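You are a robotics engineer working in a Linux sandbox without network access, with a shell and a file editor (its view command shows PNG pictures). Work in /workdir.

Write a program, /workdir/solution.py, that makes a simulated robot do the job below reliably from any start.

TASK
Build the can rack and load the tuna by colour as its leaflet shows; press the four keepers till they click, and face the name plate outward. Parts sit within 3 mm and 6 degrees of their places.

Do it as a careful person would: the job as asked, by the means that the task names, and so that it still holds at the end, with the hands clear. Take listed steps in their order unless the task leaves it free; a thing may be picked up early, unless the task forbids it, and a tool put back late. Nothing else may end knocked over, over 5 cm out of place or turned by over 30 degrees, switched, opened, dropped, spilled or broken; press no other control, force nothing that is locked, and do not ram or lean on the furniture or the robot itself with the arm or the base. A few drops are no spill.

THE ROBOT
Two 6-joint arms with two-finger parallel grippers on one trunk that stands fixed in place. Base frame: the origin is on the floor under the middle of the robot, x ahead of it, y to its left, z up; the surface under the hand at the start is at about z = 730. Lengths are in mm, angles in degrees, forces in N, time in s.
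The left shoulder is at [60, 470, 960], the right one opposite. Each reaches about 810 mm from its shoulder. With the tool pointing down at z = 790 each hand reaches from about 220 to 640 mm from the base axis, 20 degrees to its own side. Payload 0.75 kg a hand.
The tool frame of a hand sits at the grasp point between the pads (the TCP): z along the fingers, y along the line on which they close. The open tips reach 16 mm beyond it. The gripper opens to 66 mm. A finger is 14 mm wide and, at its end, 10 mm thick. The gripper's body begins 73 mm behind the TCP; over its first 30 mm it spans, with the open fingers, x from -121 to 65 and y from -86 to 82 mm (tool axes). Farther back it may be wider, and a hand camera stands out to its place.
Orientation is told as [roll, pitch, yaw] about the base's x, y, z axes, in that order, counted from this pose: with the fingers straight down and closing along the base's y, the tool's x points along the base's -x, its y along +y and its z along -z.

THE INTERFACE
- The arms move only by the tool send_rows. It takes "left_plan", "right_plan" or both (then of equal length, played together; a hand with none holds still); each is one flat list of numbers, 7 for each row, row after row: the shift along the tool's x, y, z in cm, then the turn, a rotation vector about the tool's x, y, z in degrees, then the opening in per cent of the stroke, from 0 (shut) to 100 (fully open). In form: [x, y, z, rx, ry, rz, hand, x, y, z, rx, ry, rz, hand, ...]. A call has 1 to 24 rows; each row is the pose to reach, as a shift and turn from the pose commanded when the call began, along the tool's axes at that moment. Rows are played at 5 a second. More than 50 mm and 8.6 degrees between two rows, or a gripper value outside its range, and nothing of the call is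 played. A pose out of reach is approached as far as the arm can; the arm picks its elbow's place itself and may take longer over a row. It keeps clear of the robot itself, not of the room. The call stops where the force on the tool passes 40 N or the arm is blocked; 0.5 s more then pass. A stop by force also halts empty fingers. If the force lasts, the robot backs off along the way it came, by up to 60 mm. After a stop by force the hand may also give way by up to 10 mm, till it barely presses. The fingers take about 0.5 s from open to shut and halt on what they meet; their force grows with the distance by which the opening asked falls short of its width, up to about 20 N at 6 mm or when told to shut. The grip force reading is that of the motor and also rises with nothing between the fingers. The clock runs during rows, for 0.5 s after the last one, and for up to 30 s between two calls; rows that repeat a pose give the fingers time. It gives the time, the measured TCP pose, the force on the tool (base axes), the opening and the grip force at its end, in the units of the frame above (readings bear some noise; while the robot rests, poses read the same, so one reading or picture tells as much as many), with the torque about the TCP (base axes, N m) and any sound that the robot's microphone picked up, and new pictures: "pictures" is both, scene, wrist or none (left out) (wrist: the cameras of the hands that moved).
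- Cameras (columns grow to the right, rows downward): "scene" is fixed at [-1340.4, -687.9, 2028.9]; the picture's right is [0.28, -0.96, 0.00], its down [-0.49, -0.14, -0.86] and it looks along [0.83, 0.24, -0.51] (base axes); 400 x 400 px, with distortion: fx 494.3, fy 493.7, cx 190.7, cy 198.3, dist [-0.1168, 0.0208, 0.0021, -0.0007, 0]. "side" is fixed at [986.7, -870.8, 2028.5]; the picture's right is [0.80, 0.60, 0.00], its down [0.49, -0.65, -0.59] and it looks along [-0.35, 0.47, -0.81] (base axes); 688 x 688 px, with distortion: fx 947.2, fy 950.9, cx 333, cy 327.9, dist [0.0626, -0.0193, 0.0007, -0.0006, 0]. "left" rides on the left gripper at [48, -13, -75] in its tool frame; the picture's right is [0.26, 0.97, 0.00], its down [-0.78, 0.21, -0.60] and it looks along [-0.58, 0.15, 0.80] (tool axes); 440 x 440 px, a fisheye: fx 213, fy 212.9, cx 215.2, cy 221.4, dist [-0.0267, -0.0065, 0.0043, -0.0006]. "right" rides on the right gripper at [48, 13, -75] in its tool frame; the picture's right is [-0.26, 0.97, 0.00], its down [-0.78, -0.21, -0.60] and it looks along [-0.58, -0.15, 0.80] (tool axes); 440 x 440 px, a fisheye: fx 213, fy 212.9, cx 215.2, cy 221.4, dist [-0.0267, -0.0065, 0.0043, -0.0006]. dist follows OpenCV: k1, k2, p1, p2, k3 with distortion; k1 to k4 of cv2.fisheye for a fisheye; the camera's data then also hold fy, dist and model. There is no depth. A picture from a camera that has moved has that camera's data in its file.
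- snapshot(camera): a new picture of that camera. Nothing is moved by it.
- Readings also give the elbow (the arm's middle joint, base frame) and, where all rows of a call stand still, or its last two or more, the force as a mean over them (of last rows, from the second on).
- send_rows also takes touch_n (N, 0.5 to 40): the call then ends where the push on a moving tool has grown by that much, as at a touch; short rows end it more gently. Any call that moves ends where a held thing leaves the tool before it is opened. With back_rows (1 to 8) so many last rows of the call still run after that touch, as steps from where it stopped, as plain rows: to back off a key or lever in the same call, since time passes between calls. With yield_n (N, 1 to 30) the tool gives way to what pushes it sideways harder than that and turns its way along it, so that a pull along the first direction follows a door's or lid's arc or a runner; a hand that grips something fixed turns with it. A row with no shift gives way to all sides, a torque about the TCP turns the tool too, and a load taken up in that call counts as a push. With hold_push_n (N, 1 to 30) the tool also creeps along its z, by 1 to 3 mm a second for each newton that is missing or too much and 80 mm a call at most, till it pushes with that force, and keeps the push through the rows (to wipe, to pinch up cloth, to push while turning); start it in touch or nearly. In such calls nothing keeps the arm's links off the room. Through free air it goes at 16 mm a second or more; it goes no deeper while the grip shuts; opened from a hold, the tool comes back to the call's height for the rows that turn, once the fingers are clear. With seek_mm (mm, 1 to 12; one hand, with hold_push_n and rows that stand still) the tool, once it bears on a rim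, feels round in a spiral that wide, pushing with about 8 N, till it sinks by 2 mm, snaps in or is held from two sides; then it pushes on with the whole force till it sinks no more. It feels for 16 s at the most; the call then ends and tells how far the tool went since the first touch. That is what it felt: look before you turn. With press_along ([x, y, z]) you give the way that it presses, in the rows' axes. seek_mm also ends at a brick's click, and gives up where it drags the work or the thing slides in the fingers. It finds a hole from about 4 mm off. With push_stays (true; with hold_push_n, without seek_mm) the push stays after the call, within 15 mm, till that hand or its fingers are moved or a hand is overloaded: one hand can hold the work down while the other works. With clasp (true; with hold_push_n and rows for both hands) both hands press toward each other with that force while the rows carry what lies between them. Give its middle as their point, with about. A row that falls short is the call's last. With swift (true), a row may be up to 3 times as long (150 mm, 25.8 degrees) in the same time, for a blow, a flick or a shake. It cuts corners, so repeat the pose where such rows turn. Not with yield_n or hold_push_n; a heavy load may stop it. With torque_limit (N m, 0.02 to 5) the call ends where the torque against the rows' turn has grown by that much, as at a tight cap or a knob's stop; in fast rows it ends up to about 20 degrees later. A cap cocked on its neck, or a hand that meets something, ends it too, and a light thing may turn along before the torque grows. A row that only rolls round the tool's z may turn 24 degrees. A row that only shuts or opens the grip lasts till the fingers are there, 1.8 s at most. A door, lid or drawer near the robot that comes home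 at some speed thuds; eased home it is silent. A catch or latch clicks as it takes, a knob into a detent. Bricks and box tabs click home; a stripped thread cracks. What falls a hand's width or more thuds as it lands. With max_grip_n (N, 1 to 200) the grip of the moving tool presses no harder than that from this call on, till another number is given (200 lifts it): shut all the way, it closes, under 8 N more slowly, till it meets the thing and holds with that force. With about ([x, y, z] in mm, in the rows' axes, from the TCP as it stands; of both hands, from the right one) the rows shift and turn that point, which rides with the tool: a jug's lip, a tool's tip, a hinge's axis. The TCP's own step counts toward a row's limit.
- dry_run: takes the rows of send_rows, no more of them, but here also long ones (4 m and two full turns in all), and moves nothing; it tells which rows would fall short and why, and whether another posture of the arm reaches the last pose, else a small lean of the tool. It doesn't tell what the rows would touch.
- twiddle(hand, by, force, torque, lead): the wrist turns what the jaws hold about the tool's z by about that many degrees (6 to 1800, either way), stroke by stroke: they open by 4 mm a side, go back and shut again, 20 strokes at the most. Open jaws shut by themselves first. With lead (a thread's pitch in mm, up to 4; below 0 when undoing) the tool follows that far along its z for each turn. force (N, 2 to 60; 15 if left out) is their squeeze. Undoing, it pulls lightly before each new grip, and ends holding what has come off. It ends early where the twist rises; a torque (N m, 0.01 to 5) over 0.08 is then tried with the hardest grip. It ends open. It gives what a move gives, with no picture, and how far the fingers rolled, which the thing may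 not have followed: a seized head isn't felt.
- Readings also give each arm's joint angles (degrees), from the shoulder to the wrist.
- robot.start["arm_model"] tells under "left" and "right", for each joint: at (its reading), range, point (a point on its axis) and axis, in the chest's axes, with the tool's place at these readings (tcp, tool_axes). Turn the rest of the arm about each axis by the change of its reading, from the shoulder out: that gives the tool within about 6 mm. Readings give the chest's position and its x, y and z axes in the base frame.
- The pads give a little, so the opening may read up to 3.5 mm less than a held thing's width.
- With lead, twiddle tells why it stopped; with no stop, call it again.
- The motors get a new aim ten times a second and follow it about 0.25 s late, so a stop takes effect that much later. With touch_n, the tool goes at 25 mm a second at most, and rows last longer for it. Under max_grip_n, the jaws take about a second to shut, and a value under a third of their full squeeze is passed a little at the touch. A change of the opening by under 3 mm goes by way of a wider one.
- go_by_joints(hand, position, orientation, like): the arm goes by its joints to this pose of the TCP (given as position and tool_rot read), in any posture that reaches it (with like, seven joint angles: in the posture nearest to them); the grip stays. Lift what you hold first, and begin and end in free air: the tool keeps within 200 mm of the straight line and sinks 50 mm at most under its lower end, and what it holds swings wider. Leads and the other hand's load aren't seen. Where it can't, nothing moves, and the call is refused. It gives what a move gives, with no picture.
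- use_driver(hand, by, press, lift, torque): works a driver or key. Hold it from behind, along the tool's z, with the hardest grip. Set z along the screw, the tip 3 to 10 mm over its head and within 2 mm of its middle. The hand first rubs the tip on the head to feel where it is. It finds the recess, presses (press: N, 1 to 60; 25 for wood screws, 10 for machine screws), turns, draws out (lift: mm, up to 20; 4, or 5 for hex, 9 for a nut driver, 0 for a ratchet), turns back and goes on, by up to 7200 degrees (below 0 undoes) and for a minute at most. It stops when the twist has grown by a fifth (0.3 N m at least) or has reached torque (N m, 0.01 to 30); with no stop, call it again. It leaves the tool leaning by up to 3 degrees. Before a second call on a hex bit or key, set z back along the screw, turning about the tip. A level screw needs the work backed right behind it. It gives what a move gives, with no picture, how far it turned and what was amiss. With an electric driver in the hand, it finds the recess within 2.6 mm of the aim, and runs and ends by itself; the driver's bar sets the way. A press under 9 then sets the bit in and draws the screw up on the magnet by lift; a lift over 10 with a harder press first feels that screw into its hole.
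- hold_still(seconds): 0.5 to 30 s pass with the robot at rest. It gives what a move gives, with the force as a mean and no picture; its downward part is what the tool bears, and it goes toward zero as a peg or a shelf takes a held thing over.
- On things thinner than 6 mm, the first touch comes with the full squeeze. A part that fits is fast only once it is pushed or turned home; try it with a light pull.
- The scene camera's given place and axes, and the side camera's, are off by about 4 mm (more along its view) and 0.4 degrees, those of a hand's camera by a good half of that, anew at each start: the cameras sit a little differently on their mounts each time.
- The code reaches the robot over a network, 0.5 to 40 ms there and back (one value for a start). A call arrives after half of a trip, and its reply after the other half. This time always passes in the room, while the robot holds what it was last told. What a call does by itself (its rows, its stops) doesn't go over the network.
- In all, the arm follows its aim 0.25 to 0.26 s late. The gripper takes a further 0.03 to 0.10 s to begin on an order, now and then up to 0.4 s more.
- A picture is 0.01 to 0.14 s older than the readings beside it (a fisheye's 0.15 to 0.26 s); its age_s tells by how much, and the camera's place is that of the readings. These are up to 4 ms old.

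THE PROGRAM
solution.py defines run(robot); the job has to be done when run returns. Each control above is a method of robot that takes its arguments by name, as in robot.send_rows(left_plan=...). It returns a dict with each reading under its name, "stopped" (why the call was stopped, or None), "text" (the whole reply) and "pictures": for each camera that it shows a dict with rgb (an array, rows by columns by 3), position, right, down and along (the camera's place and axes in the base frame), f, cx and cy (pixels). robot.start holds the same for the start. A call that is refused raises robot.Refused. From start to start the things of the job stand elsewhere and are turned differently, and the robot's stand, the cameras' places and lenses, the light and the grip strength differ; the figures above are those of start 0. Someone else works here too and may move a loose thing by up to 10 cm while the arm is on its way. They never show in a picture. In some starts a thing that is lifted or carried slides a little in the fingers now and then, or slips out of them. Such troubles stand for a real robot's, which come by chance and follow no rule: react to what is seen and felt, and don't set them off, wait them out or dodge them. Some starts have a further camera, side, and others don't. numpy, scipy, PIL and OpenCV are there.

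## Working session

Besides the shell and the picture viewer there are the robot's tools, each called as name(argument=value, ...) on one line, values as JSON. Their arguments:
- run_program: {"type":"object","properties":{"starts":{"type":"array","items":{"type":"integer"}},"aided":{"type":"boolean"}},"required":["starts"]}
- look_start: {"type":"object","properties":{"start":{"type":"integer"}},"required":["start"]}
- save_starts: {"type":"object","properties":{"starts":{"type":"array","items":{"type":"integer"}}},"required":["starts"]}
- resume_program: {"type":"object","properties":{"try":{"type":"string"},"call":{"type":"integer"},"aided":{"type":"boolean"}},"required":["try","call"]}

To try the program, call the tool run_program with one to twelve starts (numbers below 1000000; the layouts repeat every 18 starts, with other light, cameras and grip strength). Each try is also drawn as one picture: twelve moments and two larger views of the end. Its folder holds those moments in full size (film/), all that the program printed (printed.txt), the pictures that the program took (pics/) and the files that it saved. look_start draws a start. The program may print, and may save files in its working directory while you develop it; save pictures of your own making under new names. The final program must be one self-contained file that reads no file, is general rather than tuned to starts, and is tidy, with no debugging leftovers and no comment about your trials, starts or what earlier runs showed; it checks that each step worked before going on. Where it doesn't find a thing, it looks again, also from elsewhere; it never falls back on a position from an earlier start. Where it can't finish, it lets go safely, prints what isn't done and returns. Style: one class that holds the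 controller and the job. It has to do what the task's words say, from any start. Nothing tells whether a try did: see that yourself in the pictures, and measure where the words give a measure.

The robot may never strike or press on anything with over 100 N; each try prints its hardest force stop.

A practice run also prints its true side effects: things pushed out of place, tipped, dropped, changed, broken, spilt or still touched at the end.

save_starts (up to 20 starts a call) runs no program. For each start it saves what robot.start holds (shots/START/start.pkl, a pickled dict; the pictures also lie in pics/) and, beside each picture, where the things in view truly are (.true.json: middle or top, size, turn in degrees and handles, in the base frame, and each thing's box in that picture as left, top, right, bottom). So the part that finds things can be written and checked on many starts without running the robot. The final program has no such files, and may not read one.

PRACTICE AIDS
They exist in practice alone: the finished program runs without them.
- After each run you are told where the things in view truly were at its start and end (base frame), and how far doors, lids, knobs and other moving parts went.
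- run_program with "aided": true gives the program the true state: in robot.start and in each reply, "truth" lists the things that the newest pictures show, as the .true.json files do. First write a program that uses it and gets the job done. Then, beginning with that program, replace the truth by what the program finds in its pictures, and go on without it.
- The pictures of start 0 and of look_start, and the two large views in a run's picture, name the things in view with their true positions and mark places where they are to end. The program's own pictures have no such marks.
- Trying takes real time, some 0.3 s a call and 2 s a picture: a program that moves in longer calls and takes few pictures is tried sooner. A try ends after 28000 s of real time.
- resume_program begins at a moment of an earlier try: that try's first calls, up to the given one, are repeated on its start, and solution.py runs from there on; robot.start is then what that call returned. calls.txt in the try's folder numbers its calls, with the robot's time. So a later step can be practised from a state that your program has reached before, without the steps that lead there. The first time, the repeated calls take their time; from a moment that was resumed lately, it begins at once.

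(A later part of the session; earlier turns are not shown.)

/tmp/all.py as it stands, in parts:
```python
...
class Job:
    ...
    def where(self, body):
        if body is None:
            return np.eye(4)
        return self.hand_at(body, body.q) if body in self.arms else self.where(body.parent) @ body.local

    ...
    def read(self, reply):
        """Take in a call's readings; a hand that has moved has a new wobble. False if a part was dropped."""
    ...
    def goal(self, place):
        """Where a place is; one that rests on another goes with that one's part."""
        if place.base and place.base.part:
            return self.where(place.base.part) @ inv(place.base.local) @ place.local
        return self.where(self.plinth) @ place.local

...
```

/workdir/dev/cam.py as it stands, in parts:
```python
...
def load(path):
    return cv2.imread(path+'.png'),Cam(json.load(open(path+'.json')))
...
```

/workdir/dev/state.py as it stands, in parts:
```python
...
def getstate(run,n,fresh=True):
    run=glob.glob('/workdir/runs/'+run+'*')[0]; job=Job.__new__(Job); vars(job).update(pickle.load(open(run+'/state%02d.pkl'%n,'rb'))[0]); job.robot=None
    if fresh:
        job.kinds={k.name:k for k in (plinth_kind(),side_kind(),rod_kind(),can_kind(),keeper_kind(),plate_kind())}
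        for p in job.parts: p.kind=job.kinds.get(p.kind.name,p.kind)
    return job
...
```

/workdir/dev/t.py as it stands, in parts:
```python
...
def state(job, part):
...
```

```bash
cd /workdir; python dev/lg.py 014_start114 315 398 | grep -v forget; echo; python dev/lg.py 014_start114 479 500 | grep -v forget
```

```text
315/123 check R can10 0.85 @(2.4 -0.6 -0.4)(-0.3 0 0.2) errP (2.0 -0.4 0.4) tilt 90
315/123 judge R can10 OK
315/123 fill #12can
315/123 plan -> [R(0 10 18) c4.7 p6.0, R(0 10 18) c3.1 p6.5]
315/123 pick R(0 10 18) c4.7 p6.0
319/124 check R can18 share 0.68 errP (-2.8 1.2 1.9) tilt 90
320/124 grab can18 R(0 10 18) c4.7 p6.0 -> False width 65.4
320/124 inspect can18
322/125 disc can -> [can29] blue(471 -318 777)1.00
322/125 plan -> [R(0 0 23) c4.1 p22.0, L(0 10 18) c4.1 p16, L(0 10 18) c2.5 p6.5]
322/125 pick R(0 0 23) c4.1 p22.0
324/126 check R can29 0.99 errP (-1.7 0.4 -0.1) tilt 90
326/127 check R can29 1.00 errP (-2.1 0.2 -0.1) tilt 90
328/128 check R can29 1.00 errP (-2.3 0.1 0.1) tilt 90
329/128 grab can29 R(0 0 23) c4.1 p22.0 -> True width 32.3
331/129 check R can29 0.99 errP (-2.9 0.5 0.0) tilt 90
331/129 plan -> [R(1 0 21) c0 p, L(0 10 18) c4.1 p16, L(0 10 18) c2.5 p6.5]
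331/129 hand_over can29 L(0 10 18) c4.1 p16
333/130 check R can29 0.99 errP (1.1 1.8 -0.2) tilt 152
335/131 check L can29 0.82 errP (0.3 -1.3 0.3) tilt 152
337/132 check L can29 0.98 errP (-0.5 -1.4 0.4) tilt 152
339/133 check L can29 0.92 errP (-0.6 -0.9 0.3) tilt 152
342/133 grab can29 L(0 10 18) c4.1 p16 -> False width 65.9
343/133 plan -> [R(1 0 18) c0 p, L(0 10 18) c3.9 p16, L(0 10 18) c2.6 p6.5]
343/133 hand_over can29 L(0 10 18) c3.9 p16
345/134 check R can29 0.99 errP (0.3 1.6 -0.3) tilt 153
347/135 check L can29 share 0.99 errP (0.1 1.8 -1.0) tilt 153
349/136 check L can29 share 0.99 errP (0.1 1.7 -1.3) tilt 153
351/137 check L can29 share 0.99 errP (0.3 1.4 -0.5) tilt 153
354/137 grab can29 L(0 10 18) c3.9 p16 -> False width 65.7
355/137 set_down can29
358/137 seat R [1] -> True left (-0.4 1.2 0.7)F(1 -0 1) push 1
361/137 inspect can29
363/138 disc can -> [can30] blue(469 -315 777)0.93
363/138 plan -> [R(0 0 23) c7.3 p15.0, L(0 0 23) c3.2 p16, L(0 0 23) c2.8 p6.0]
363/138 pick R(0 0 23) c7.3 p15.0
365/139 check R can30 1.00 errP (-1.9 0.8 0.1) tilt 90
367/140 check R can30 1.00 errP (-1.9 0.7 0.0) tilt 90
369/141 check R can30 1.00 errP (-2.0 0.7 0.3) tilt 90
370/141 grab can30 R(0 0 23) c7.3 p15.0 -> True width 32.2
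372/142 check R can30 1.00 errP (-2.5 0.6 0.1) tilt 90
372/142 plan -> [R(1 0 23) c0 p, L(0 0 23) c3.2 p16, L(0 0 23) c2.8 p6.0]
372/142 hand_over can30 L(0 0 23) c3.2 p16
374/143 check R can30 0.96 errP (0.6 2.6 0.1) tilt 179
376/144 check L can30 0.99 errP (1.0 1.2 0.8) tilt 179
378/145 check L can30 0.99 errP (0.9 0.8 0.7) tilt 179
380/146 check L can30 1.00 errP (0.9 0.5 0.7) tilt 179
381/146 grab can30 L(0 0 23) c3.2 p16 -> True width 32.1
385/147 check L can30 1.00 errP (0.1 1.0 0.7) tilt 179
385/147 plan -> [L(-1 -0 24) c0 p, L(-1 -0 24) c0.8 p6.0]
385/147 put can30 #12can L(-1 -0 24) c0.8 p6.0
388/148 check L can30 1.00 @(0.1 -0.9 44.3)(0.1 0 -0.2) errP (1.0 -0.7 -0.1) tilt 90
390/149 check L can30 1.00 @(3.0 -0.1 27.8)(-0.4 0 -0.1) errP (0.9 -1.0 0.4) tilt 90
392/150 check L can30 1.00 @(1.5 0.4 27.5)(-0.1 0 0.0) errP (0.4 -0.5 0.2) tilt 90
393/150 seat L [2] -> True left (-0.4 -0.3 0.5)F(2 -0 2) push 0
394/151 check L can30 1.00 @(-0.7 -0.4 0.7)(-0.3 0 0.0) errP (0.2 -0.3 0.4) tilt 90
398/152 check L can30 1.00 @(-0.3 1.2 -0.6)(-0.5 0 0.0) errP (-0.4 0.3 0.0) tilt 90
398/152 judge L can30 OK
398/152 fill #13can
398/152 plan -> [R(0 0 23) c1.0 p22.0, R(0 0 23) c3.4 p6.0]
398/152 pick R(0 0 23) c1.0 p22.0

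479/185 check R can7 1.00 @(0.5 -0.6 -0.1)(-0.2 0 0) errP (0.1 0.4 0.7) tilt 90
479/185 judge R can7 OK
479/185 fill #16can
479/185 plan -> [R(0 10 18) c3.4 p6.5, R(0 10 18) c3.4 p6.5]
479/185 pick R(0 10 18) c3.4 p6.5
482/186 check R can9 share 0.92 errP (-3.5 2.0 1.3) tilt 90
483/186 grab can9 R(0 10 18) c3.4 p6.5 -> False width 65.6
483/186 inspect can9
486/187 disc can -> [can31] red(360 -314 778)0.93
486/187 plan -> [R(0 0 23) c4.3 p22.0, L(0 0 23) c3.2 p16, L(0 0 23) c2.5 p6.0]
486/187 pick R(0 0 23) c4.3 p22.0
488/188 check R can31 1.00 errP (-2.5 1.6 0.9) tilt 90
490/189 check R can31 1.00 errP (-2.6 1.6 0.7) tilt 90
492/190 check R can31 1.00 errP (-2.7 1.4 0.8) tilt 90
493/190 grab can31 R(0 0 23) c4.3 p22.0 -> True width 32.5
495/191 check R can31 1.00 errP (-3.8 1.7 0.9) tilt 90
495/191 plan -> [R(-1 0 23) c0 p, R(-1 0 23) c5.1 p6.0]
495/191 put can31 #16can R(-1 0 23) c5.1 p6.0
498/192 check R can31 0.98 @(-1.8 1.6 44.1)(0.2 0 2.1) errP (1.2 0.7 0.8) tilt 90
500/193 check R can31 0.96 @(-2.1 1.9 24.3)(0.8 0 1.9) errP (1.0 1.0 0) tilt 89
```

```bash
cd /workdir; python dev/lg.py 014_start120 260 386 | grep -v forget
```

```text
260/100 check R ke26 0.80 @(0 0.7 2.1)(0.4 2.0 0.1)
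260/100 judge R ke26 OK
260/100 fill #8ke
260/100 plan -> [R(26 0 8) c13.9 p15.0, L(0 0 3) c4.8 p16, L(0 0 3) c1.2 p22.0]
260/100 inspect ke17
262/101 disc ke -> [ke27] (739 -438 739)0.83
262/101 plan -> [R(26 0 8) c14.2 p15.0, L(0 0 3) c4.8 p16, L(0 0 3) c1.2 p22.0]
262/101 pick R(26 0 8) c14.2 p15.0
264/102 check R ke27 0.77
266/103 check R ke27 0.85
266/103 glide R (728 -469 751) -> False
267/103 grab ke27 R(26 0 8) c14.2 p15.0 -> False width 26.9
267/103 inspect ke27
269/104 disc ke -> [ke28] (740 -438 739)0.84
269/104 plan -> [R(26 0 8) c17.2 p15.0, L(0 0 3) c4.8 p16, L(0 0 3) c1.6 p22.0]
269/104 pick R(26 0 8) c17.2 p15.0
272/105 check R ke28 0.77
274/106 check R ke28 0.77
274/106 glide R (730 -463 755) -> False
275/106 grab ke28 R(26 0 8) c17.2 p15.0 -> False width 26.7
275/106 inspect ke28
277/107 disc ke -> [ke29] (741 -439 739)0.85
277/107 plan -> [R(26 0 8) c23.4 p10.0, L(0 0 3) c5.0 p16, L(0 0 3) c1.2 p22.0]
277/107 pick R(26 0 8) c23.4 p10.0
280/108 check R ke29 0.79
283/109 check R ke29 0.85
283/109 glide R (729 -469 751) -> False
284/109 grab ke29 R(26 0 8) c23.4 p10 -> False width 22.2
284/109 inspect ke29
286/110 disc ke -> [ke30] (740 -438 739)0.85
286/110 plan -> [R(26 0 8) c26.4 p10.0, L(0 0 3) c4.8 p16, L(0 0 3) c1.6 p22.0]
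286/110 pick R(26 0 8) c26.4 p10.0
289/111 check R ke30 0.78
291/112 check R ke30 0.76
293/113 check R ke30 0.73
294/113 grab ke30 R(26 0 8) c26.4 p10 -> True width 11.2
296/114 check R ke30 0.69
296/114 plan -> [R(27 -0 6) c0 p, L(0 0 3) c4.6 p16, L(0 0 3) c1.6 p22.0]
296/114 hand_over ke30 L(0 0 3) c4.6 p16
299/115 check R ke30 0.87
301/116 check L ke30 0.62
303/117 check L ke30 0.63
304/117 grab ke30 L(0 0 3) c4.6 p16 -> True width 17.6
308/118 check L ke30 0.61
308/118 plan -> [L(-1 -0 2) c0 p, L(-1 -0 2) c0.1 p22.0]
308/118 put ke30 #8ke L(-1 -0 2) c0.1 p22.0
311/119 check L ke30 0.69 @(0.3 -1.1 35.4)(0.2 -1.5 0.7) MISSplinth4
312/119 find_plinth (578 -58)
314/120 set_down ke30
317/120 seat L [1] -> True left (-0.6 0.1 0.6)F(2 0 9) push 1
320/120 inspect ke30
322/121 disc ke -> [ke31] (527 315 757)0.79
322/121 plan -> [L(0 0 3) c14.6 p22.0, L(0 0 3) c1.0 p22.0]
322/121 pick L(0 0 3) c14.6 p22.0
324/122 check L ke31 0.82
326/123 check L ke31 0.82
330/124 check L ke31 0.77
334/124 grab ke31 L(0 0 3) c14.6 p22.0 -> True width 17.3
336/125 check L ke31 0.76
336/125 plan -> [L(7 -0 11) c0 p, L(7 -0 11) c-0.9 p22.0]
336/125 put ke31 #8ke L(7 -0 11) c-0.9 p22.0
339/126 check L ke31 0.78 @(0.5 -0.5 31.3)(0.2 -0.3 0.0)
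341/127 check L ke31 0.66 @(-0.5 0.8 12.8)(0.3 0 0) MISSside24
343/128 check L ke31 0.69 @(-0.8 0.9 13.7)(0.4 0.1 -0.2) MISSside24
345/129 check L ke31 0.67 @(-0.5 1.1 15.2)(0.2 -0.1 0.2) MISSside24
346/129 !! send_rows None ['heard: snap']
346/129 seat L [2] -> True left (0.7 0.1 -0.5)F(3 -4 7) push 3
347/130 check L ke31 0.70 @(1.0 0.2 -0.2)(-0.3 -0.2 -0.2) MISSside24
349/130 !! send_rows None ['heard: pop']
351/131 check L ke31 0.80 @(1.0 0.1 -0.9)(-0.4 0 -0.3)
351/131 judge L ke31 OK
351/131 press #6ke
353/132 check L ke25 0.76
357/132 seat L [1] -> True left (1.1 4.2 6.0)F(5 -2 19) push 18
361/133 check L ke25 0.74
365/133 seat L [1] -> True left (1.1 -1.0 7.8)F(-5 3 29) push 18
370/134 check L ke25 0.86
374/134 seat L [1] -> True left (0.6 -3.7 9.3)F(1 -1 31) push 18
375/134 press #7ke
377/135 check R ke26 0.65
379/135 seat R [1] -> True left (1.5 -0.3 2.3)F(5 2 26) push 18
380/135 press #8ke
382/136 check L ke31 0.90 @(0.3 0.1 -0.7)(0.2 0.1 -0.1)
383/136 !! send_rows None ['heard: snap']
385/136 seat L [1] -> True left (0.2 1.9 4.9)F(-10 10 35) push 18
386/136 fill #9ke
386/136 plan
386/136 inspect ke16
```

```bash
cd /workdir
cat > /tmp/a.py <<'E'
exec(open('/workdir/dev/state.py').read())
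for r in (108,109,110,112,114,116,120,124):
    job=getstate('014_start%d'%r,0); P=job.where(job.plinth); print(r,r%18,P[:3,3].round(),end=': ')
    for p in job.parts:
        if p.kind.name=='keeper':
            a=job.where(p); print('(%.0f %.0f z%.0f yaw%.0f up%.0f s%.2f)'%(*(a[:2,3]-P[:2,3]),a[2,3],np.degrees(np.arctan2(a[1,0],a[0,0]))%180,a[2,2],p.share),end=' ')
    print()
E
python /tmp/a.py; grep -h -A4 "grab keeper.*True" runs/014_start{112,116,120}/log.txt | grep -E "grab|held" | cut -c1-150 | head -50
```

```text
108 0 [ 580. -105.  762.]: (-205 -97 z755 yaw8 up1 s0.51) (-79 -460 z741 yaw132 up1 s0.57) (23 -235 z754 yaw97 up1 s0.62) (141 -331 z742 yaw167 up1 s0.53) 
109 1 [487.  -1. 762.]: (-182 -461 z738 yaw170 up1 s0.66) (-83 -443 z742 yaw129 up1 s0.71) (45 -339 z754 yaw12 up1 s0.69) (109 -427 z739 yaw4 up0 s0.56) (-177 -407 z739 yaw175 up-0 s0.67) 
110 2 [ 533. -111.  762.]: (-19 -463 z742 yaw141 up1 s0.54) (155 -366 z741 yaw20 up1 s0.64) (141 -273 z741 yaw47 up1 s0.65) (-156 -407 z752 yaw178 up-1 s0.56) (36 -230 z753 yaw85 up1 s0.70) 
112 4 [593. -59. 762.]: (93 -402 z750 yaw95 up1 s0.60) (22 -221 z753 yaw70 up1 s0.71) (122 -313 z754 yaw81 up1 s0.51) (-151 -409 z752 yaw177 up-1 s0.48) (-66 -402 z740 yaw179 up-0 s0.63) (140 -318 z740 yaw80 up-0 s0.79) (-46 -448 z741 yaw59 up1 s0.65) (-48 -409 z753 yaw177 up-1 s0.52) 
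114 6 [526.  -3. 761.]: (-147 -448 z743 yaw162 up1 s0.81) (29 -226 z754 yaw29 up1 s0.69) (105 -348 z754 yaw20 up1 s0.64) (-29 -464 z743 yaw131 up1 s0.67) 
116 8 [ 542. -121.  761.]: (29 -344 z752 yaw65 up1 s0.72) (118 -427 z739 yaw73 up0 s0.57) (-116 -470 z739 yaw14 up1 s0.66) (-214 -267 z751 yaw89 up-0 s0.52) (141 -308 z740 yaw94 up1 s0.68) (180 -220 z742 yaw169 up1 s0.63) 
120 12 [577. -57. 762.]: (31 -367 z753 yaw178 up1 s0.59) (65 -185 z753 yaw0 up1 s0.52) (161 -381 z740 yaw68 up1 s0.68) (112 -246 z754 yaw155 up1 s0.75) 
124 16 [576. -46. 762.]: (-142 -458 z742 yaw84 up1 s0.65) (43 -462 z745 yaw44 up-0 s0.60) (75 -375 z753 yaw116 up1 s0.70) (93 -233 z750 yaw174 up0 s0.68) 
200 p71   444s   grab keeper30 R[(27 0 7)](-0.7 0.0 -0.7) c2.3 play22.0 -> True width 11.4
202 p72   446s   check R keeper30 -> True share 0.66 held (-0.3 -0.4 -0.2 1.3 -1.7 -0.5)
206 p73   458s   check R keeper30 -> True share 0.80 held (-0.4 -0.7 -0.9 1.5 -1.2 -1.3)
211 p75   466s   grab keeper30 L[(0 0 3)](-0.9 0.0 -0.5) c4.4 play16 -> True width 17.9
215 p76   474s   check L keeper30 -> True share 0.70 held (-0.1 0.2 0.3 0.3 0.0 -0.1)
218 p77   481s   check L keeper30 -> True share 0.65 held (0.1 0.2 0.4 0.5 0.1 -0.2) vs place (0.3 -1.4 33.9)(0.2 0.3 -0.1)
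242 p86   531s   grab keeper31 R[(0 0 3)](-0.3 0.0 -1.0) c2.8 play6.0 -> True width 17.5
244 p87   532s   check R keeper31 -> True share 0.92 held (0.9 0.2 -0.2 0.2 -0.1 0.0)
249 p88   551s   check R keeper31 -> True share 0.83 held (0.8 0.1 -0.1 0.2 -0.3 0.1) vs place (-2.5 -0.7 32.5)(1.0 -2.2 0.5) MISSside25
317 p115  687s   grab keeper33 R[(26 0 8)](-0.3 0.0 -1.0) c19.3 play10.0 -> True width 11.5
319 p116  688s   check R keeper33 -> True share 0.85 held (-0.0 -0.1 -0.9 0.0 -1.3 0.7)
321 p117  694s   check R keeper33 -> True share 0.63 held (-0.1 -0.2 -1.1 0.1 -1.3 0.8)
328 p120  704s   grab keeper33 L[(28 0 6)](-1.0 0.0 0.0) c3.6 play16 -> True width 10.6
332 p121  712s   check L keeper33 -> True share 0.77 held (0.2 0.3 -0.1 -0.1 0.2 -0.1)
334 p122  714s   check L keeper33 -> True share 0.74 held (0.3 0.2 -0.1 -0.1 0.2 -0.2)
341 p125  724s   grab keeper33 R[(0 0 3)](-0.5 0.0 -0.9) c3.3 play16 -> True width 17.4
345 p126  731s   check R keeper33 -> True share 0.71 held (0.5 0.0 -0.4 -0.1 -1.2 0.5)
347 p127  737s   check R keeper33 -> True share 0.83 held (0.4 -0.0 0.3 0.1 -0.0 0.5) vs place (-0.4 -0.3 33.1)(0.2 1.1 0.0)
369 p136  775s   grab keeper34 R[(25 0 8)](0.0 0.0 -1.0) c9.1 play22.0 -> True width 11.7
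371 p137  777s   check R keeper34 -> True share 0.85 held (-1.0 0.1 -1.1 0.1 -0.9 0.5)
374 p138  786s   check R keeper34 -> True share 0.73 held (-2.6 0.2 -0.9 0.2 -1.6 0.4)
381 p140  799s   grab keeper34 L[(0 0 3)](-0.9 0.0 -0.5) c5.2 play16 -> True width 17.6
387 p141  814s   check L keeper34 -> True share 0.70 held (-0.5 -0.2 -0.4 0.3 -0.2 -0.5)
389 p142  820s   check L keeper34 -> True share 0.65 held (-0.4 -0.2 -0.4 0.4 -0.4 -0.6) vs place (0.8 0.2 33.4)(-0.0 -0.4 -0.2)
173 p62   381s   grab keeper27 R[(0 0 3)](-0.7 0.0 -0.7) c3.3 play6.0 -> True width 17.3
175 p63   382s   check R keeper27 -> True share 0.93 held (0.8 0.1 -0.9 -0.1 -0.0 -0.3)
181 p64   406s   check R keeper27 -> True share 0.81 held (1.2 0.1 -0.4 0.1 0.6 -0.2) vs place (0.3 -4.4 48.3)(1.3 0.1 -0.4) MISSrod25
205 p73   449s   grab keeper28 R[(0 0 3)](0.0 0.0 -1.0) c1.7 play22.0 -> True width 17.3
207 p74   451s   check R keeper28 -> True share 0.78 held (-0.2 0.4 -0.3 -0.1 0.4 -0.1)
209 p75   455s   check R keeper28 -> True share 0.74 held (0.8 0.2 0.5 0.1 0.4 0.1) vs place (-3.4 1.4 30.4)(-0.5 0.4 -0.1)
235 p85   513s   grab keeper29 R[(26 0 8)](-0.3 0.0 -1.0) c10.4 play6.0 -> True width 11.6
237 p86   514s   check R keeper29 -> True share 0.84 held (0.6 0.2 -1.1 1.0 -1.1 -0.5)
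240 p87   523s   check R keeper29 -> True share 0.83 held (0.7 0.2 -1.0 1.2 -1.0 -0.3)
246 p89   534s   grab keeper29 L[(0 0 3)](-0.7 0.0 -0.7) c5.0 play16 -> True width 17.6
252 p90   550s   check L keeper29 -> True share 0.80 held (-0.0 0.1 0.1 0.1 -0.2 0.5)
254 p91   556s   check L keeper29 -> True share 0.71 held (0.0 0.0 0.0 0.0 -0.2 0.5) vs place (2.1 -1.7 34.4)(0.3 0.3 -0.0)
300 p109  690s   grab keeper34 R[(25 -3 6)](-0.0 1.0 0.0) c28.9 play6.0 -> True width 10.9
302 p110  692s   check R keeper34 -> True share 0.66 held (-0.2 1.4 -0.3 -0.7 1.0 -2.0)
306 p111  704s   check R keeper34 -> True share 0.88 held (-0.2 1.2 -0.3 -0.8 1.0 -1.2)
313 p114  716s   grab keeper34 L[(27 -2 6)](-0.7 0.7 0.0) c3.2 play16 -> True width 10.9
317 p115  724s   check L keeper34 -> None share 0.60 held (0.0 0.0 0.0 0.0 0.0 0.0)
319 p116  728s   check L keeper34 -> None share 0.60 held (0.0 0.0 0.0 0.0 0.0 0.0)
327 p119  737s   grab keeper34 R[(0 0 3)](0.0 0.0 -1.0) c3.9 play16 -> True width 17.5
331 p120  744s   check R keeper34 -> True share 0.78 held (0.3 0.2 -0.9 0.1 -0.5 0.5)
333 p121  748s   check R keeper34 -> True share 0.70 held (0.2 0.1 -1.3 0.1 -1.1 0.6) vs place (0.6 0.7 33.9)(0.1 0.5 -0.0)
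215 p83   514s   grab keeper25 R[(26 0 8)](-0.5 0.0 -0.9) c2.5 play22.0 -> True width 11.4
217 p84   515s   check R keeper25 -> True share 0.92 held (0.1 0.0 -0.2 -0.2 -0.1 -0.3)
221 p85   527s   check R keeper25 -> True share 0.87 held (-0.0 -0.0 -0.2 -0.2 -0.0 -0.1)
226 p87   536s   grab keeper25 L[(0 0 3)](-0.9 0.0 -0.5) c4.9 play16 -> True width 17.3
230 p88   543s   check L keeper25 -> True share 0.55 held (-0.1 -0.1 -0.4 -0.1 -0.3 -0.1)
```

```bash
cd /workdir; python - <<'E'
import cv2,glob,numpy as np,os
ims=[]
for n in range(18):
    f=f'shots/{n}/pics/000_side.png'
    if os.path.exists(f):
        im=cv2.imread(f); print(n,im.shape,end='; ')
        im=cv2.resize(im,(560,560),interpolation=cv2.INTER_AREA); cv2.putText(im,str(n),(5,22),0,.8,(0,0,255),2); ims.append(im)
ims+= [ims[0]*0]*(-len(ims)%3)
cv2.imwrite('v/a.png',np.vstack([np.hstack(ims[k:k+3]) for k in range(0,len(ims),3)]))
E
```

```text
0 (688, 688, 3); 1 (688, 688, 3); 2 (688, 688, 3); 3 (688, 688, 3); 5 (688, 688, 3); 7 (688, 688, 3); 8 (688, 688, 3); 9 (688, 688, 3); 10 (688, 688, 3); 11 (688, 688, 3); 12 (688, 688, 3); 13 (688, 688, 3); 14 (688, 688, 3); 15 (688, 688, 3); 16 (688, 688, 3); 17 (688, 688, 3); 
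```

```bash
cd /workdir; python dev/lg.py 014_start116 262 302 | grep -v forget;  python dev/lg.py 014_start112 300 318 | grep -v forget; python dev/lg.py 014_start116 166 195 | grep -v forget
```

```text
262/94 check L ke29 0.70 @(1.1 1.8 0.2)(-0.8 -0.1 0.3)
262/94 judge L ke29 OK
262/94 fill #9ke
262/94 plan -> [R(25 3 6) c11.4 p6.0, L(27 2 6) c3.4 p16, R(0 0 3) c4.1 p16, R(0 0 3) c0.8 p22.0]
262/94 inspect ke16
264/95 disc ke -> [ke30] (665 -537 735)0.84
264/95 plan -> [R(26 -3 6) c7.9 p6.0, L(28 -1 6) c3.4 p16, R(0 0 3) c3.9 p16, R(0 0 3) c0.8 p22.0]
264/95 pick R(26 -3 6) c7.9 p6.0
266/96 check R ke30 0.91
269/97 check R ke30 0.92
269/97 glide R (660 -561 746) -> False
270/97 grab ke30 R(26 -3 6) c7.9 p6.0 -> False width 17.2
270/97 inspect ke30
272/98 disc ke -> [ke31] (665 -538 735)0.84
272/98 plan
272/98 inspect ke18
276/100 plan -> [R(25 -3 6) c13.8 p6.0, L(27 -2 6) c3.2 p16, R(0 0 3) c4.0 p16, R(0 0 3) c0.8 p22.0]
276/100 pick R(25 -3 6) c13.8 p6.0
278/101 check R ke31 -> False share 0.71
279/101 grab ke31 R(25 -3 6) c13.8 p6.0 -> False width 17.1
279/101 inspect ke31
281/102 disc ke -> [ke32] (664 -537 736)0.83
281/102 plan -> [R(25 -3 6) c17.5 p6.0, L(27 -2 6) c3.2 p16, R(0 0 3) c4.1 p16, R(0 0 3) c0.8 p22.0]
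281/102 pick R(25 -3 6) c17.5 p6.0
283/103 check R ke32 -> False share 0.83
284/103 grab ke32 R(25 -3 6) c17.5 p6.0 -> False width 16.9
284/103 inspect ke32
286/104 disc ke -> [ke33] (665 -537 736)0.83
286/104 plan -> [R(27 -3 6) c16.3 p6.0, L(28 -1 6) c3.3 p16, R(0 0 3) c3.9 p16, R(0 0 3) c0.8 p22.0]
286/104 pick R(27 -3 6) c16.3 p6.0
288/105 check R ke33 -> False share 0.83
289/105 grab ke33 R(27 -3 6) c16.3 p6.0 -> False width 16.6
289/105 inspect ke33
291/106 disc ke -> [ke34] (665 -537 735)0.81
291/106 plan -> [R(25 -3 6) c28.9 p6.0, L(27 -2 6) c3.2 p16, R(0 0 3) c4.1 p16, R(0 0 3) c0.8 p22.0]
291/106 pick R(25 -3 6) c28.9 p6.0
293/107 check R ke34 0.67
295/108 check R ke34 0.63
299/109 check R ke34 0.57
300/109 grab ke34 R(25 -3 6) c28.9 p6.0 -> True width 10.9
302/110 check R ke34 0.66
302/110 plan -> [R(25 -3 5) c0 p, L(27 -2 6) c3.2 p16, R(0 0 3) c4.1 p16, R(0 0 3) c0.8 p22.0]
302/110 hand_over ke34 L(27 -2 6) c3.2 p16
301/109 inspect ke31
303/110 disc ke -> [ke32] (618 -275 751)0.83
303/110 plan -> [R(0 0 3) c8.9 p6.0, R(0 0 3) c4.1 p22.0]
303/110 pick R(0 0 3) c8.9 p6.0
305/111 check R ke32 -> False share 0.83
306/111 grab ke32 R(0 0 3) c8.9 p6.0 -> False width 24.1
306/111 inspect ke32
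308/112 disc ke -> [ke33] (667 -251 750)0.79
308/112 plan -> [R(26 0 8) c19.3 p10.0, L(28 0 6) c3.8 p16, R(0 0 3) c3.4 p16, R(0 0 3) c1.0 p22.0]
308/112 pick R(26 0 8) c19.3 p10.0
310/113 check R ke33 0.61
314/114 check R ke33 0.56
316/115 check R ke33 0.60
317/115 grab ke33 R(26 0 8) c19.3 p10 -> True width 11.5
166/59 check L rod22 0.70 @(0.6 -0.5 0.4)(0.3 0 0.0) errP (-0.4 0.1 0.4) tilt 29
166/59 judge L rod22 OK
166/59 fill #6ke
166/59 plan -> [R(0 0 3) c4.1 p6.0, R(0 0 3) c3.7 p22.0]
166/59 inspect ke17
168/60 disc ke -> [ke27] (429 -585 740)0.79
168/60 plan -> [R(0 0 3) c3.3 p6.0, R(0 0 3) c3.7 p22.0]
168/60 pick R(0 0 3) c3.3 p6.0
170/61 check R ke27 0.86
172/62 check R ke27 0.72
173/62 grab ke27 R(0 0 3) c3.3 p6.0 -> True width 17.3
175/63 check R ke27 0.93
175/63 plan -> [R(-1 0 3) c0 p, R(-1 0 3) c1.9 p22.0]
175/63 put ke27 #6ke R(-1 0 3) c1.9 p22.0
181/64 check R ke27 0.81 @(0.3 -4.4 48.3)(1.3 0.1 -0.4) MISSrod25
181/64 glide R (575 -0 858) -> False
181/64 glide R (576 -4 913) -> False
181/64 plan -> [R(-0 0 3) c0 p, R(-0 0 3) c2.4 p22.0]
181/64 put ke27 #6ke R(-0 0 3) c2.4 p22.0
183/65 check R ke27 0.83 @(-0.5 1.5 32.2)(1.3 -0.7 1.3) MISSside24
185/66 check R ke27 0.74 @(-1.2 3.7 12.3)(0.8 -0.8 1.4)
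187/67 check R ke27 0.73 @(0.1 0.3 13.7)(1.2 -1.0 1.1)
188/67 seat R [2] -> True left (0.9 0.5 1.7)F(-4 -3 8) push 3
189/67 seat R [1] -> True left (0.3 -2.2 1.4)F(-1 -2 13) push 16
190/67 !! send_rows None ['heard: snap']
190/67 seat R [1] -> True left (1.0 0 -0.3)F(-3 -6 31) push 28
191/68 check R ke27 0.76 @(0.4 0 -0.4)(1.0 -0.6 1.1)
195/69 check R ke27 0.79 @(0.3 0.7 -0.3)(0.1 -0.1 0.8)
195/69 judge R ke27 OK
195/69 fill #7ke
195/69 plan -> [R(0 0 3) c2.0 p22.0, R(0 0 3) c1.0 p22.0]
195/69 inspect ke15
```

```bash
cd /workdir; S=1.2 W=4 K=1 python dev/vo.py 014_start116 95 97:keeper30 101:keeper31 103:keeper32 | grep -v " 0.00 " | grep keeper; cp v/a.png v/b.png;  S=1.2 W=4 K=2 python dev/vo.py 014_start112 110 111:keeper32 112 114:keeper33 | grep keeper3; python -c "
import cv2,numpy as np
cv2.imwrite('/workdir/v/a.png',np.vstack([cv2.imread('/workdir/v/b.png'),cv2.imread('/workdir/v/a.png')]))"
```

```text
95 keeper30 share 0.84 seen 233 merit 0.84 [-1.6 -2.   3.1 -0.9  0.2 -0.6] sig [7.5 7.3 6.1 5.7 5.6 5. ]
97 keeper30 share 0.92 seen 131 merit 0.92 [-0.7  0.1  0.2  0.   0.4  0.4] sig [0.8 0.7 1.3 0.9 1.3 1.3]
101 keeper31 share 0.39 seen 338 merit 0.39 [ 0.2 -0.4  0.3  0.7 -0.1 -0.7] sig [1.1 1.3 1.1 1.3 1.4 1.3]
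101 keeper31 share 0.41 seen 338 merit 0.41 [ 0.4 -0.5  0.5  0.5  0.7 -1.4] sig [3.2 2.9 2.4 2.2 2.4 2.6]
101 keeper31 share 0.41 seen 338 merit 0.41 [ 0.4 -0.6  0.7  0.6  0.8 -1.3] sig [7.1 6.2 5.1 6.1 6.9 7.5]
103 keeper32 share 0.39 seen 332 merit 0.39 [ 1.4 -1.5  1.1  1.3 -0.5 -1.2] sig [1.2 2.1 1.4 1.6 1.5 1.5]
103 keeper32 share 0.48 seen 261 merit 0.48 [ 1.2 -1.3  1.1  2.   0.8 -1.4] sig [3.2 3.3 2.6 2.4 2.5 2.7]
103 keeper32 share 0.58 seen 258 merit 0.58 [ 1.9 -1.4  1.   4.7  4.4  0.4] sig [7.1 6.4 5.2 6.2 6.9 7.5]
110 keeper30 share 0.00 seen 0 merit 0.00 [0. 0. 0. 0. 0. 0.] sig [0.8 1.1 1.5 0.6 0.9 1.1]
110 keeper32 share 0.83 seen 291 merit 0.83 [-0.3 -2.3  1.4 -0.8 -0.6  0.9] sig [8.  5.7 6.9 6.  4.8 5.4]
111 keeper32 share 0.00 seen 252 merit 0.00 [0. 0. 0. 0. 0. 0.] sig [1.2 1.2 1.2 2.4 1.6 1.8]
111 keeper32 share 0.00 seen 252 merit 0.00 [0. 0. 0. 0. 0. 0.] sig [3.2 3.1 2.1 3.  2.5 2.9]
111 keeper32 share 0.27 seen 322 merit 0.18 [ 24.1 -25.1 -12.7  -3.9  -0.6 -10.9] sig [7.1 6.7 4.3 6.5 6.5 8. ]
112 keeper30 share 0.00 seen 0 merit 0.00 [0. 0. 0. 0. 0. 0.] sig [0.7 1.1 1.5 0.6 0.9 1.1]
112 keeper33 share 0.79 seen 200 merit 0.79 [-0.1 -2.4  2.8  0.6  0.6  3.3] sig [8.  5.8 6.9 6.  4.8 5.4]
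114 keeper33 share 0.56 seen 253 merit 0.56 [ 0.6  0.4 -0.   0.3 -0.4 -0.1] sig [0.9 0.8 1.2 1.2 1.3 1.6]
114 keeper33 share 0.63 seen 240 merit 0.62 [ 1.   1.3 -1.3 -1.3  0.1 -0.5] sig [3.1 2.3 2.8 2.2 2.6 2.6]
114 keeper33 share 0.63 seen 231 merit 0.63 [ 0.1  0.2 -0.3  0.3 -2.9 -3.3] sig [7.  5.  6.2 6.1 7.5 6.9]
```

View /workdir/v/a.png

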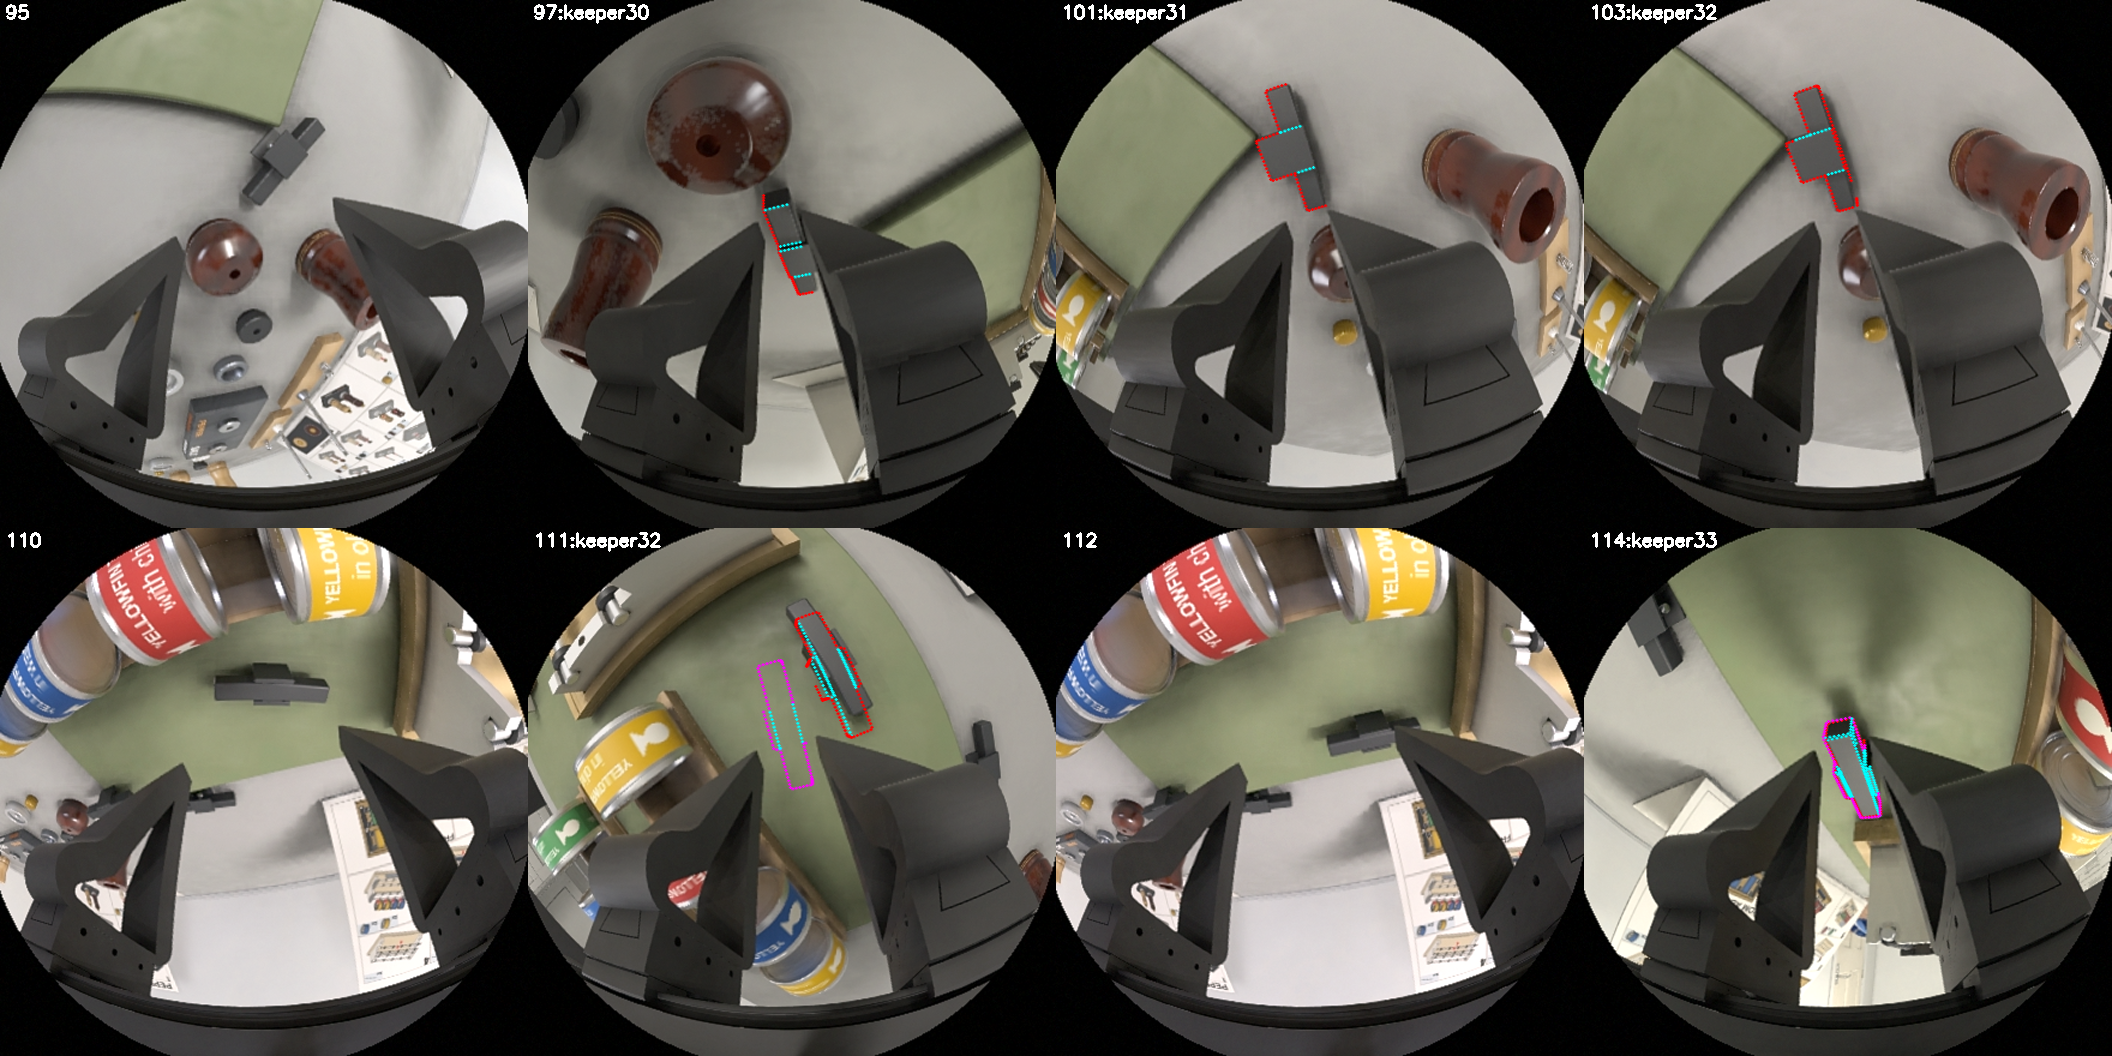

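```bash
cd /workdir; python - <<'E'
import json,glob,numpy as np
for n in (0,1,3,8,9,14):
    T={}
    for f in glob.glob(f'shots/{n}/pics/*.true.json'):
        for t in json.load(open(f))['things']: T[t['name']+str(t.get('centre',t.get('top')))]=t
    p=[t for t in T.values() if t['name']=='bamboo plinth'][0]; c=np.array(p['centre'])*(1,1,0)
    print(n,c,'; '.join('%s %s %s'%(t['name'],(np.array(t.get('centre',t.get('top')))-c).round().astype(int).tolist(),t.get('size')) for t in T.values() if not any(w in t['name'] for w in ('tuna','collared','stepped','name plate','plinth'))))
E
```

```text
0 [ 586. -105.    0.] 
1 [486.  -5.   0.] 
3 [500.   6.   0.] 
8 [ 536. -105.    0.] 
9 [ 531. -100.    0.] 
14 [484.  51.   0.] 
```

View /workdir/shots/8/pics/000_side.png

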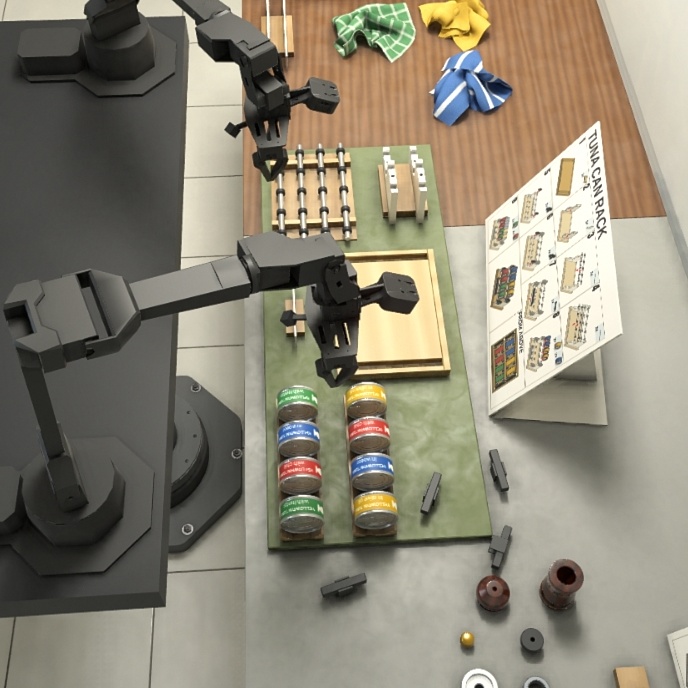

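```bash
cd /workdir; python - <<'E'
import cv2,glob,numpy as np,os,json
ims=[]
for n in range(18):
    f=f'shots/{n}/pics/000_side'
    if os.path.exists(f+'.png'):
        im=cv2.imread(f+'.png'); d=json.load(open(f+'.json')); T=json.load(open(f'shots/{n}/pics/000_scene.true.json'))['things']
        c=np.array([t for t in T if t['name']=='bamboo plinth'][0]['centre'])
        x,y=np.meshgrid(np.arange(-250,280,1.25),np.arange(-60,-620,-1.25)); P=np.dstack([x+c[0],y+c[1],x*0+740])-d['position']
        u,v,w=[P@d[k] for k in('right','down','along')]; u/=w; v/=w; r=u*u+v*v; k=1+d['dist'][0]*r+d['dist'][1]*r*r
        o=cv2.remap(im,(d['cx']+d['f']*u*k).astype(np.float32),(d['cy']+d['fy']*v*k).astype(np.float32),cv2.INTER_LINEAR); cv2.putText(o,str(n),(5,22),0,.8,(0,0,255),2); ims.append(o)
ims+= [ims[0]*0]*(-len(ims)%4)
cv2.imwrite('v/a.png',np.vstack([np.hstack(ims[k:k+4]) for k in range(0,len(ims),4)]))
E
```

```text
(no output)
```

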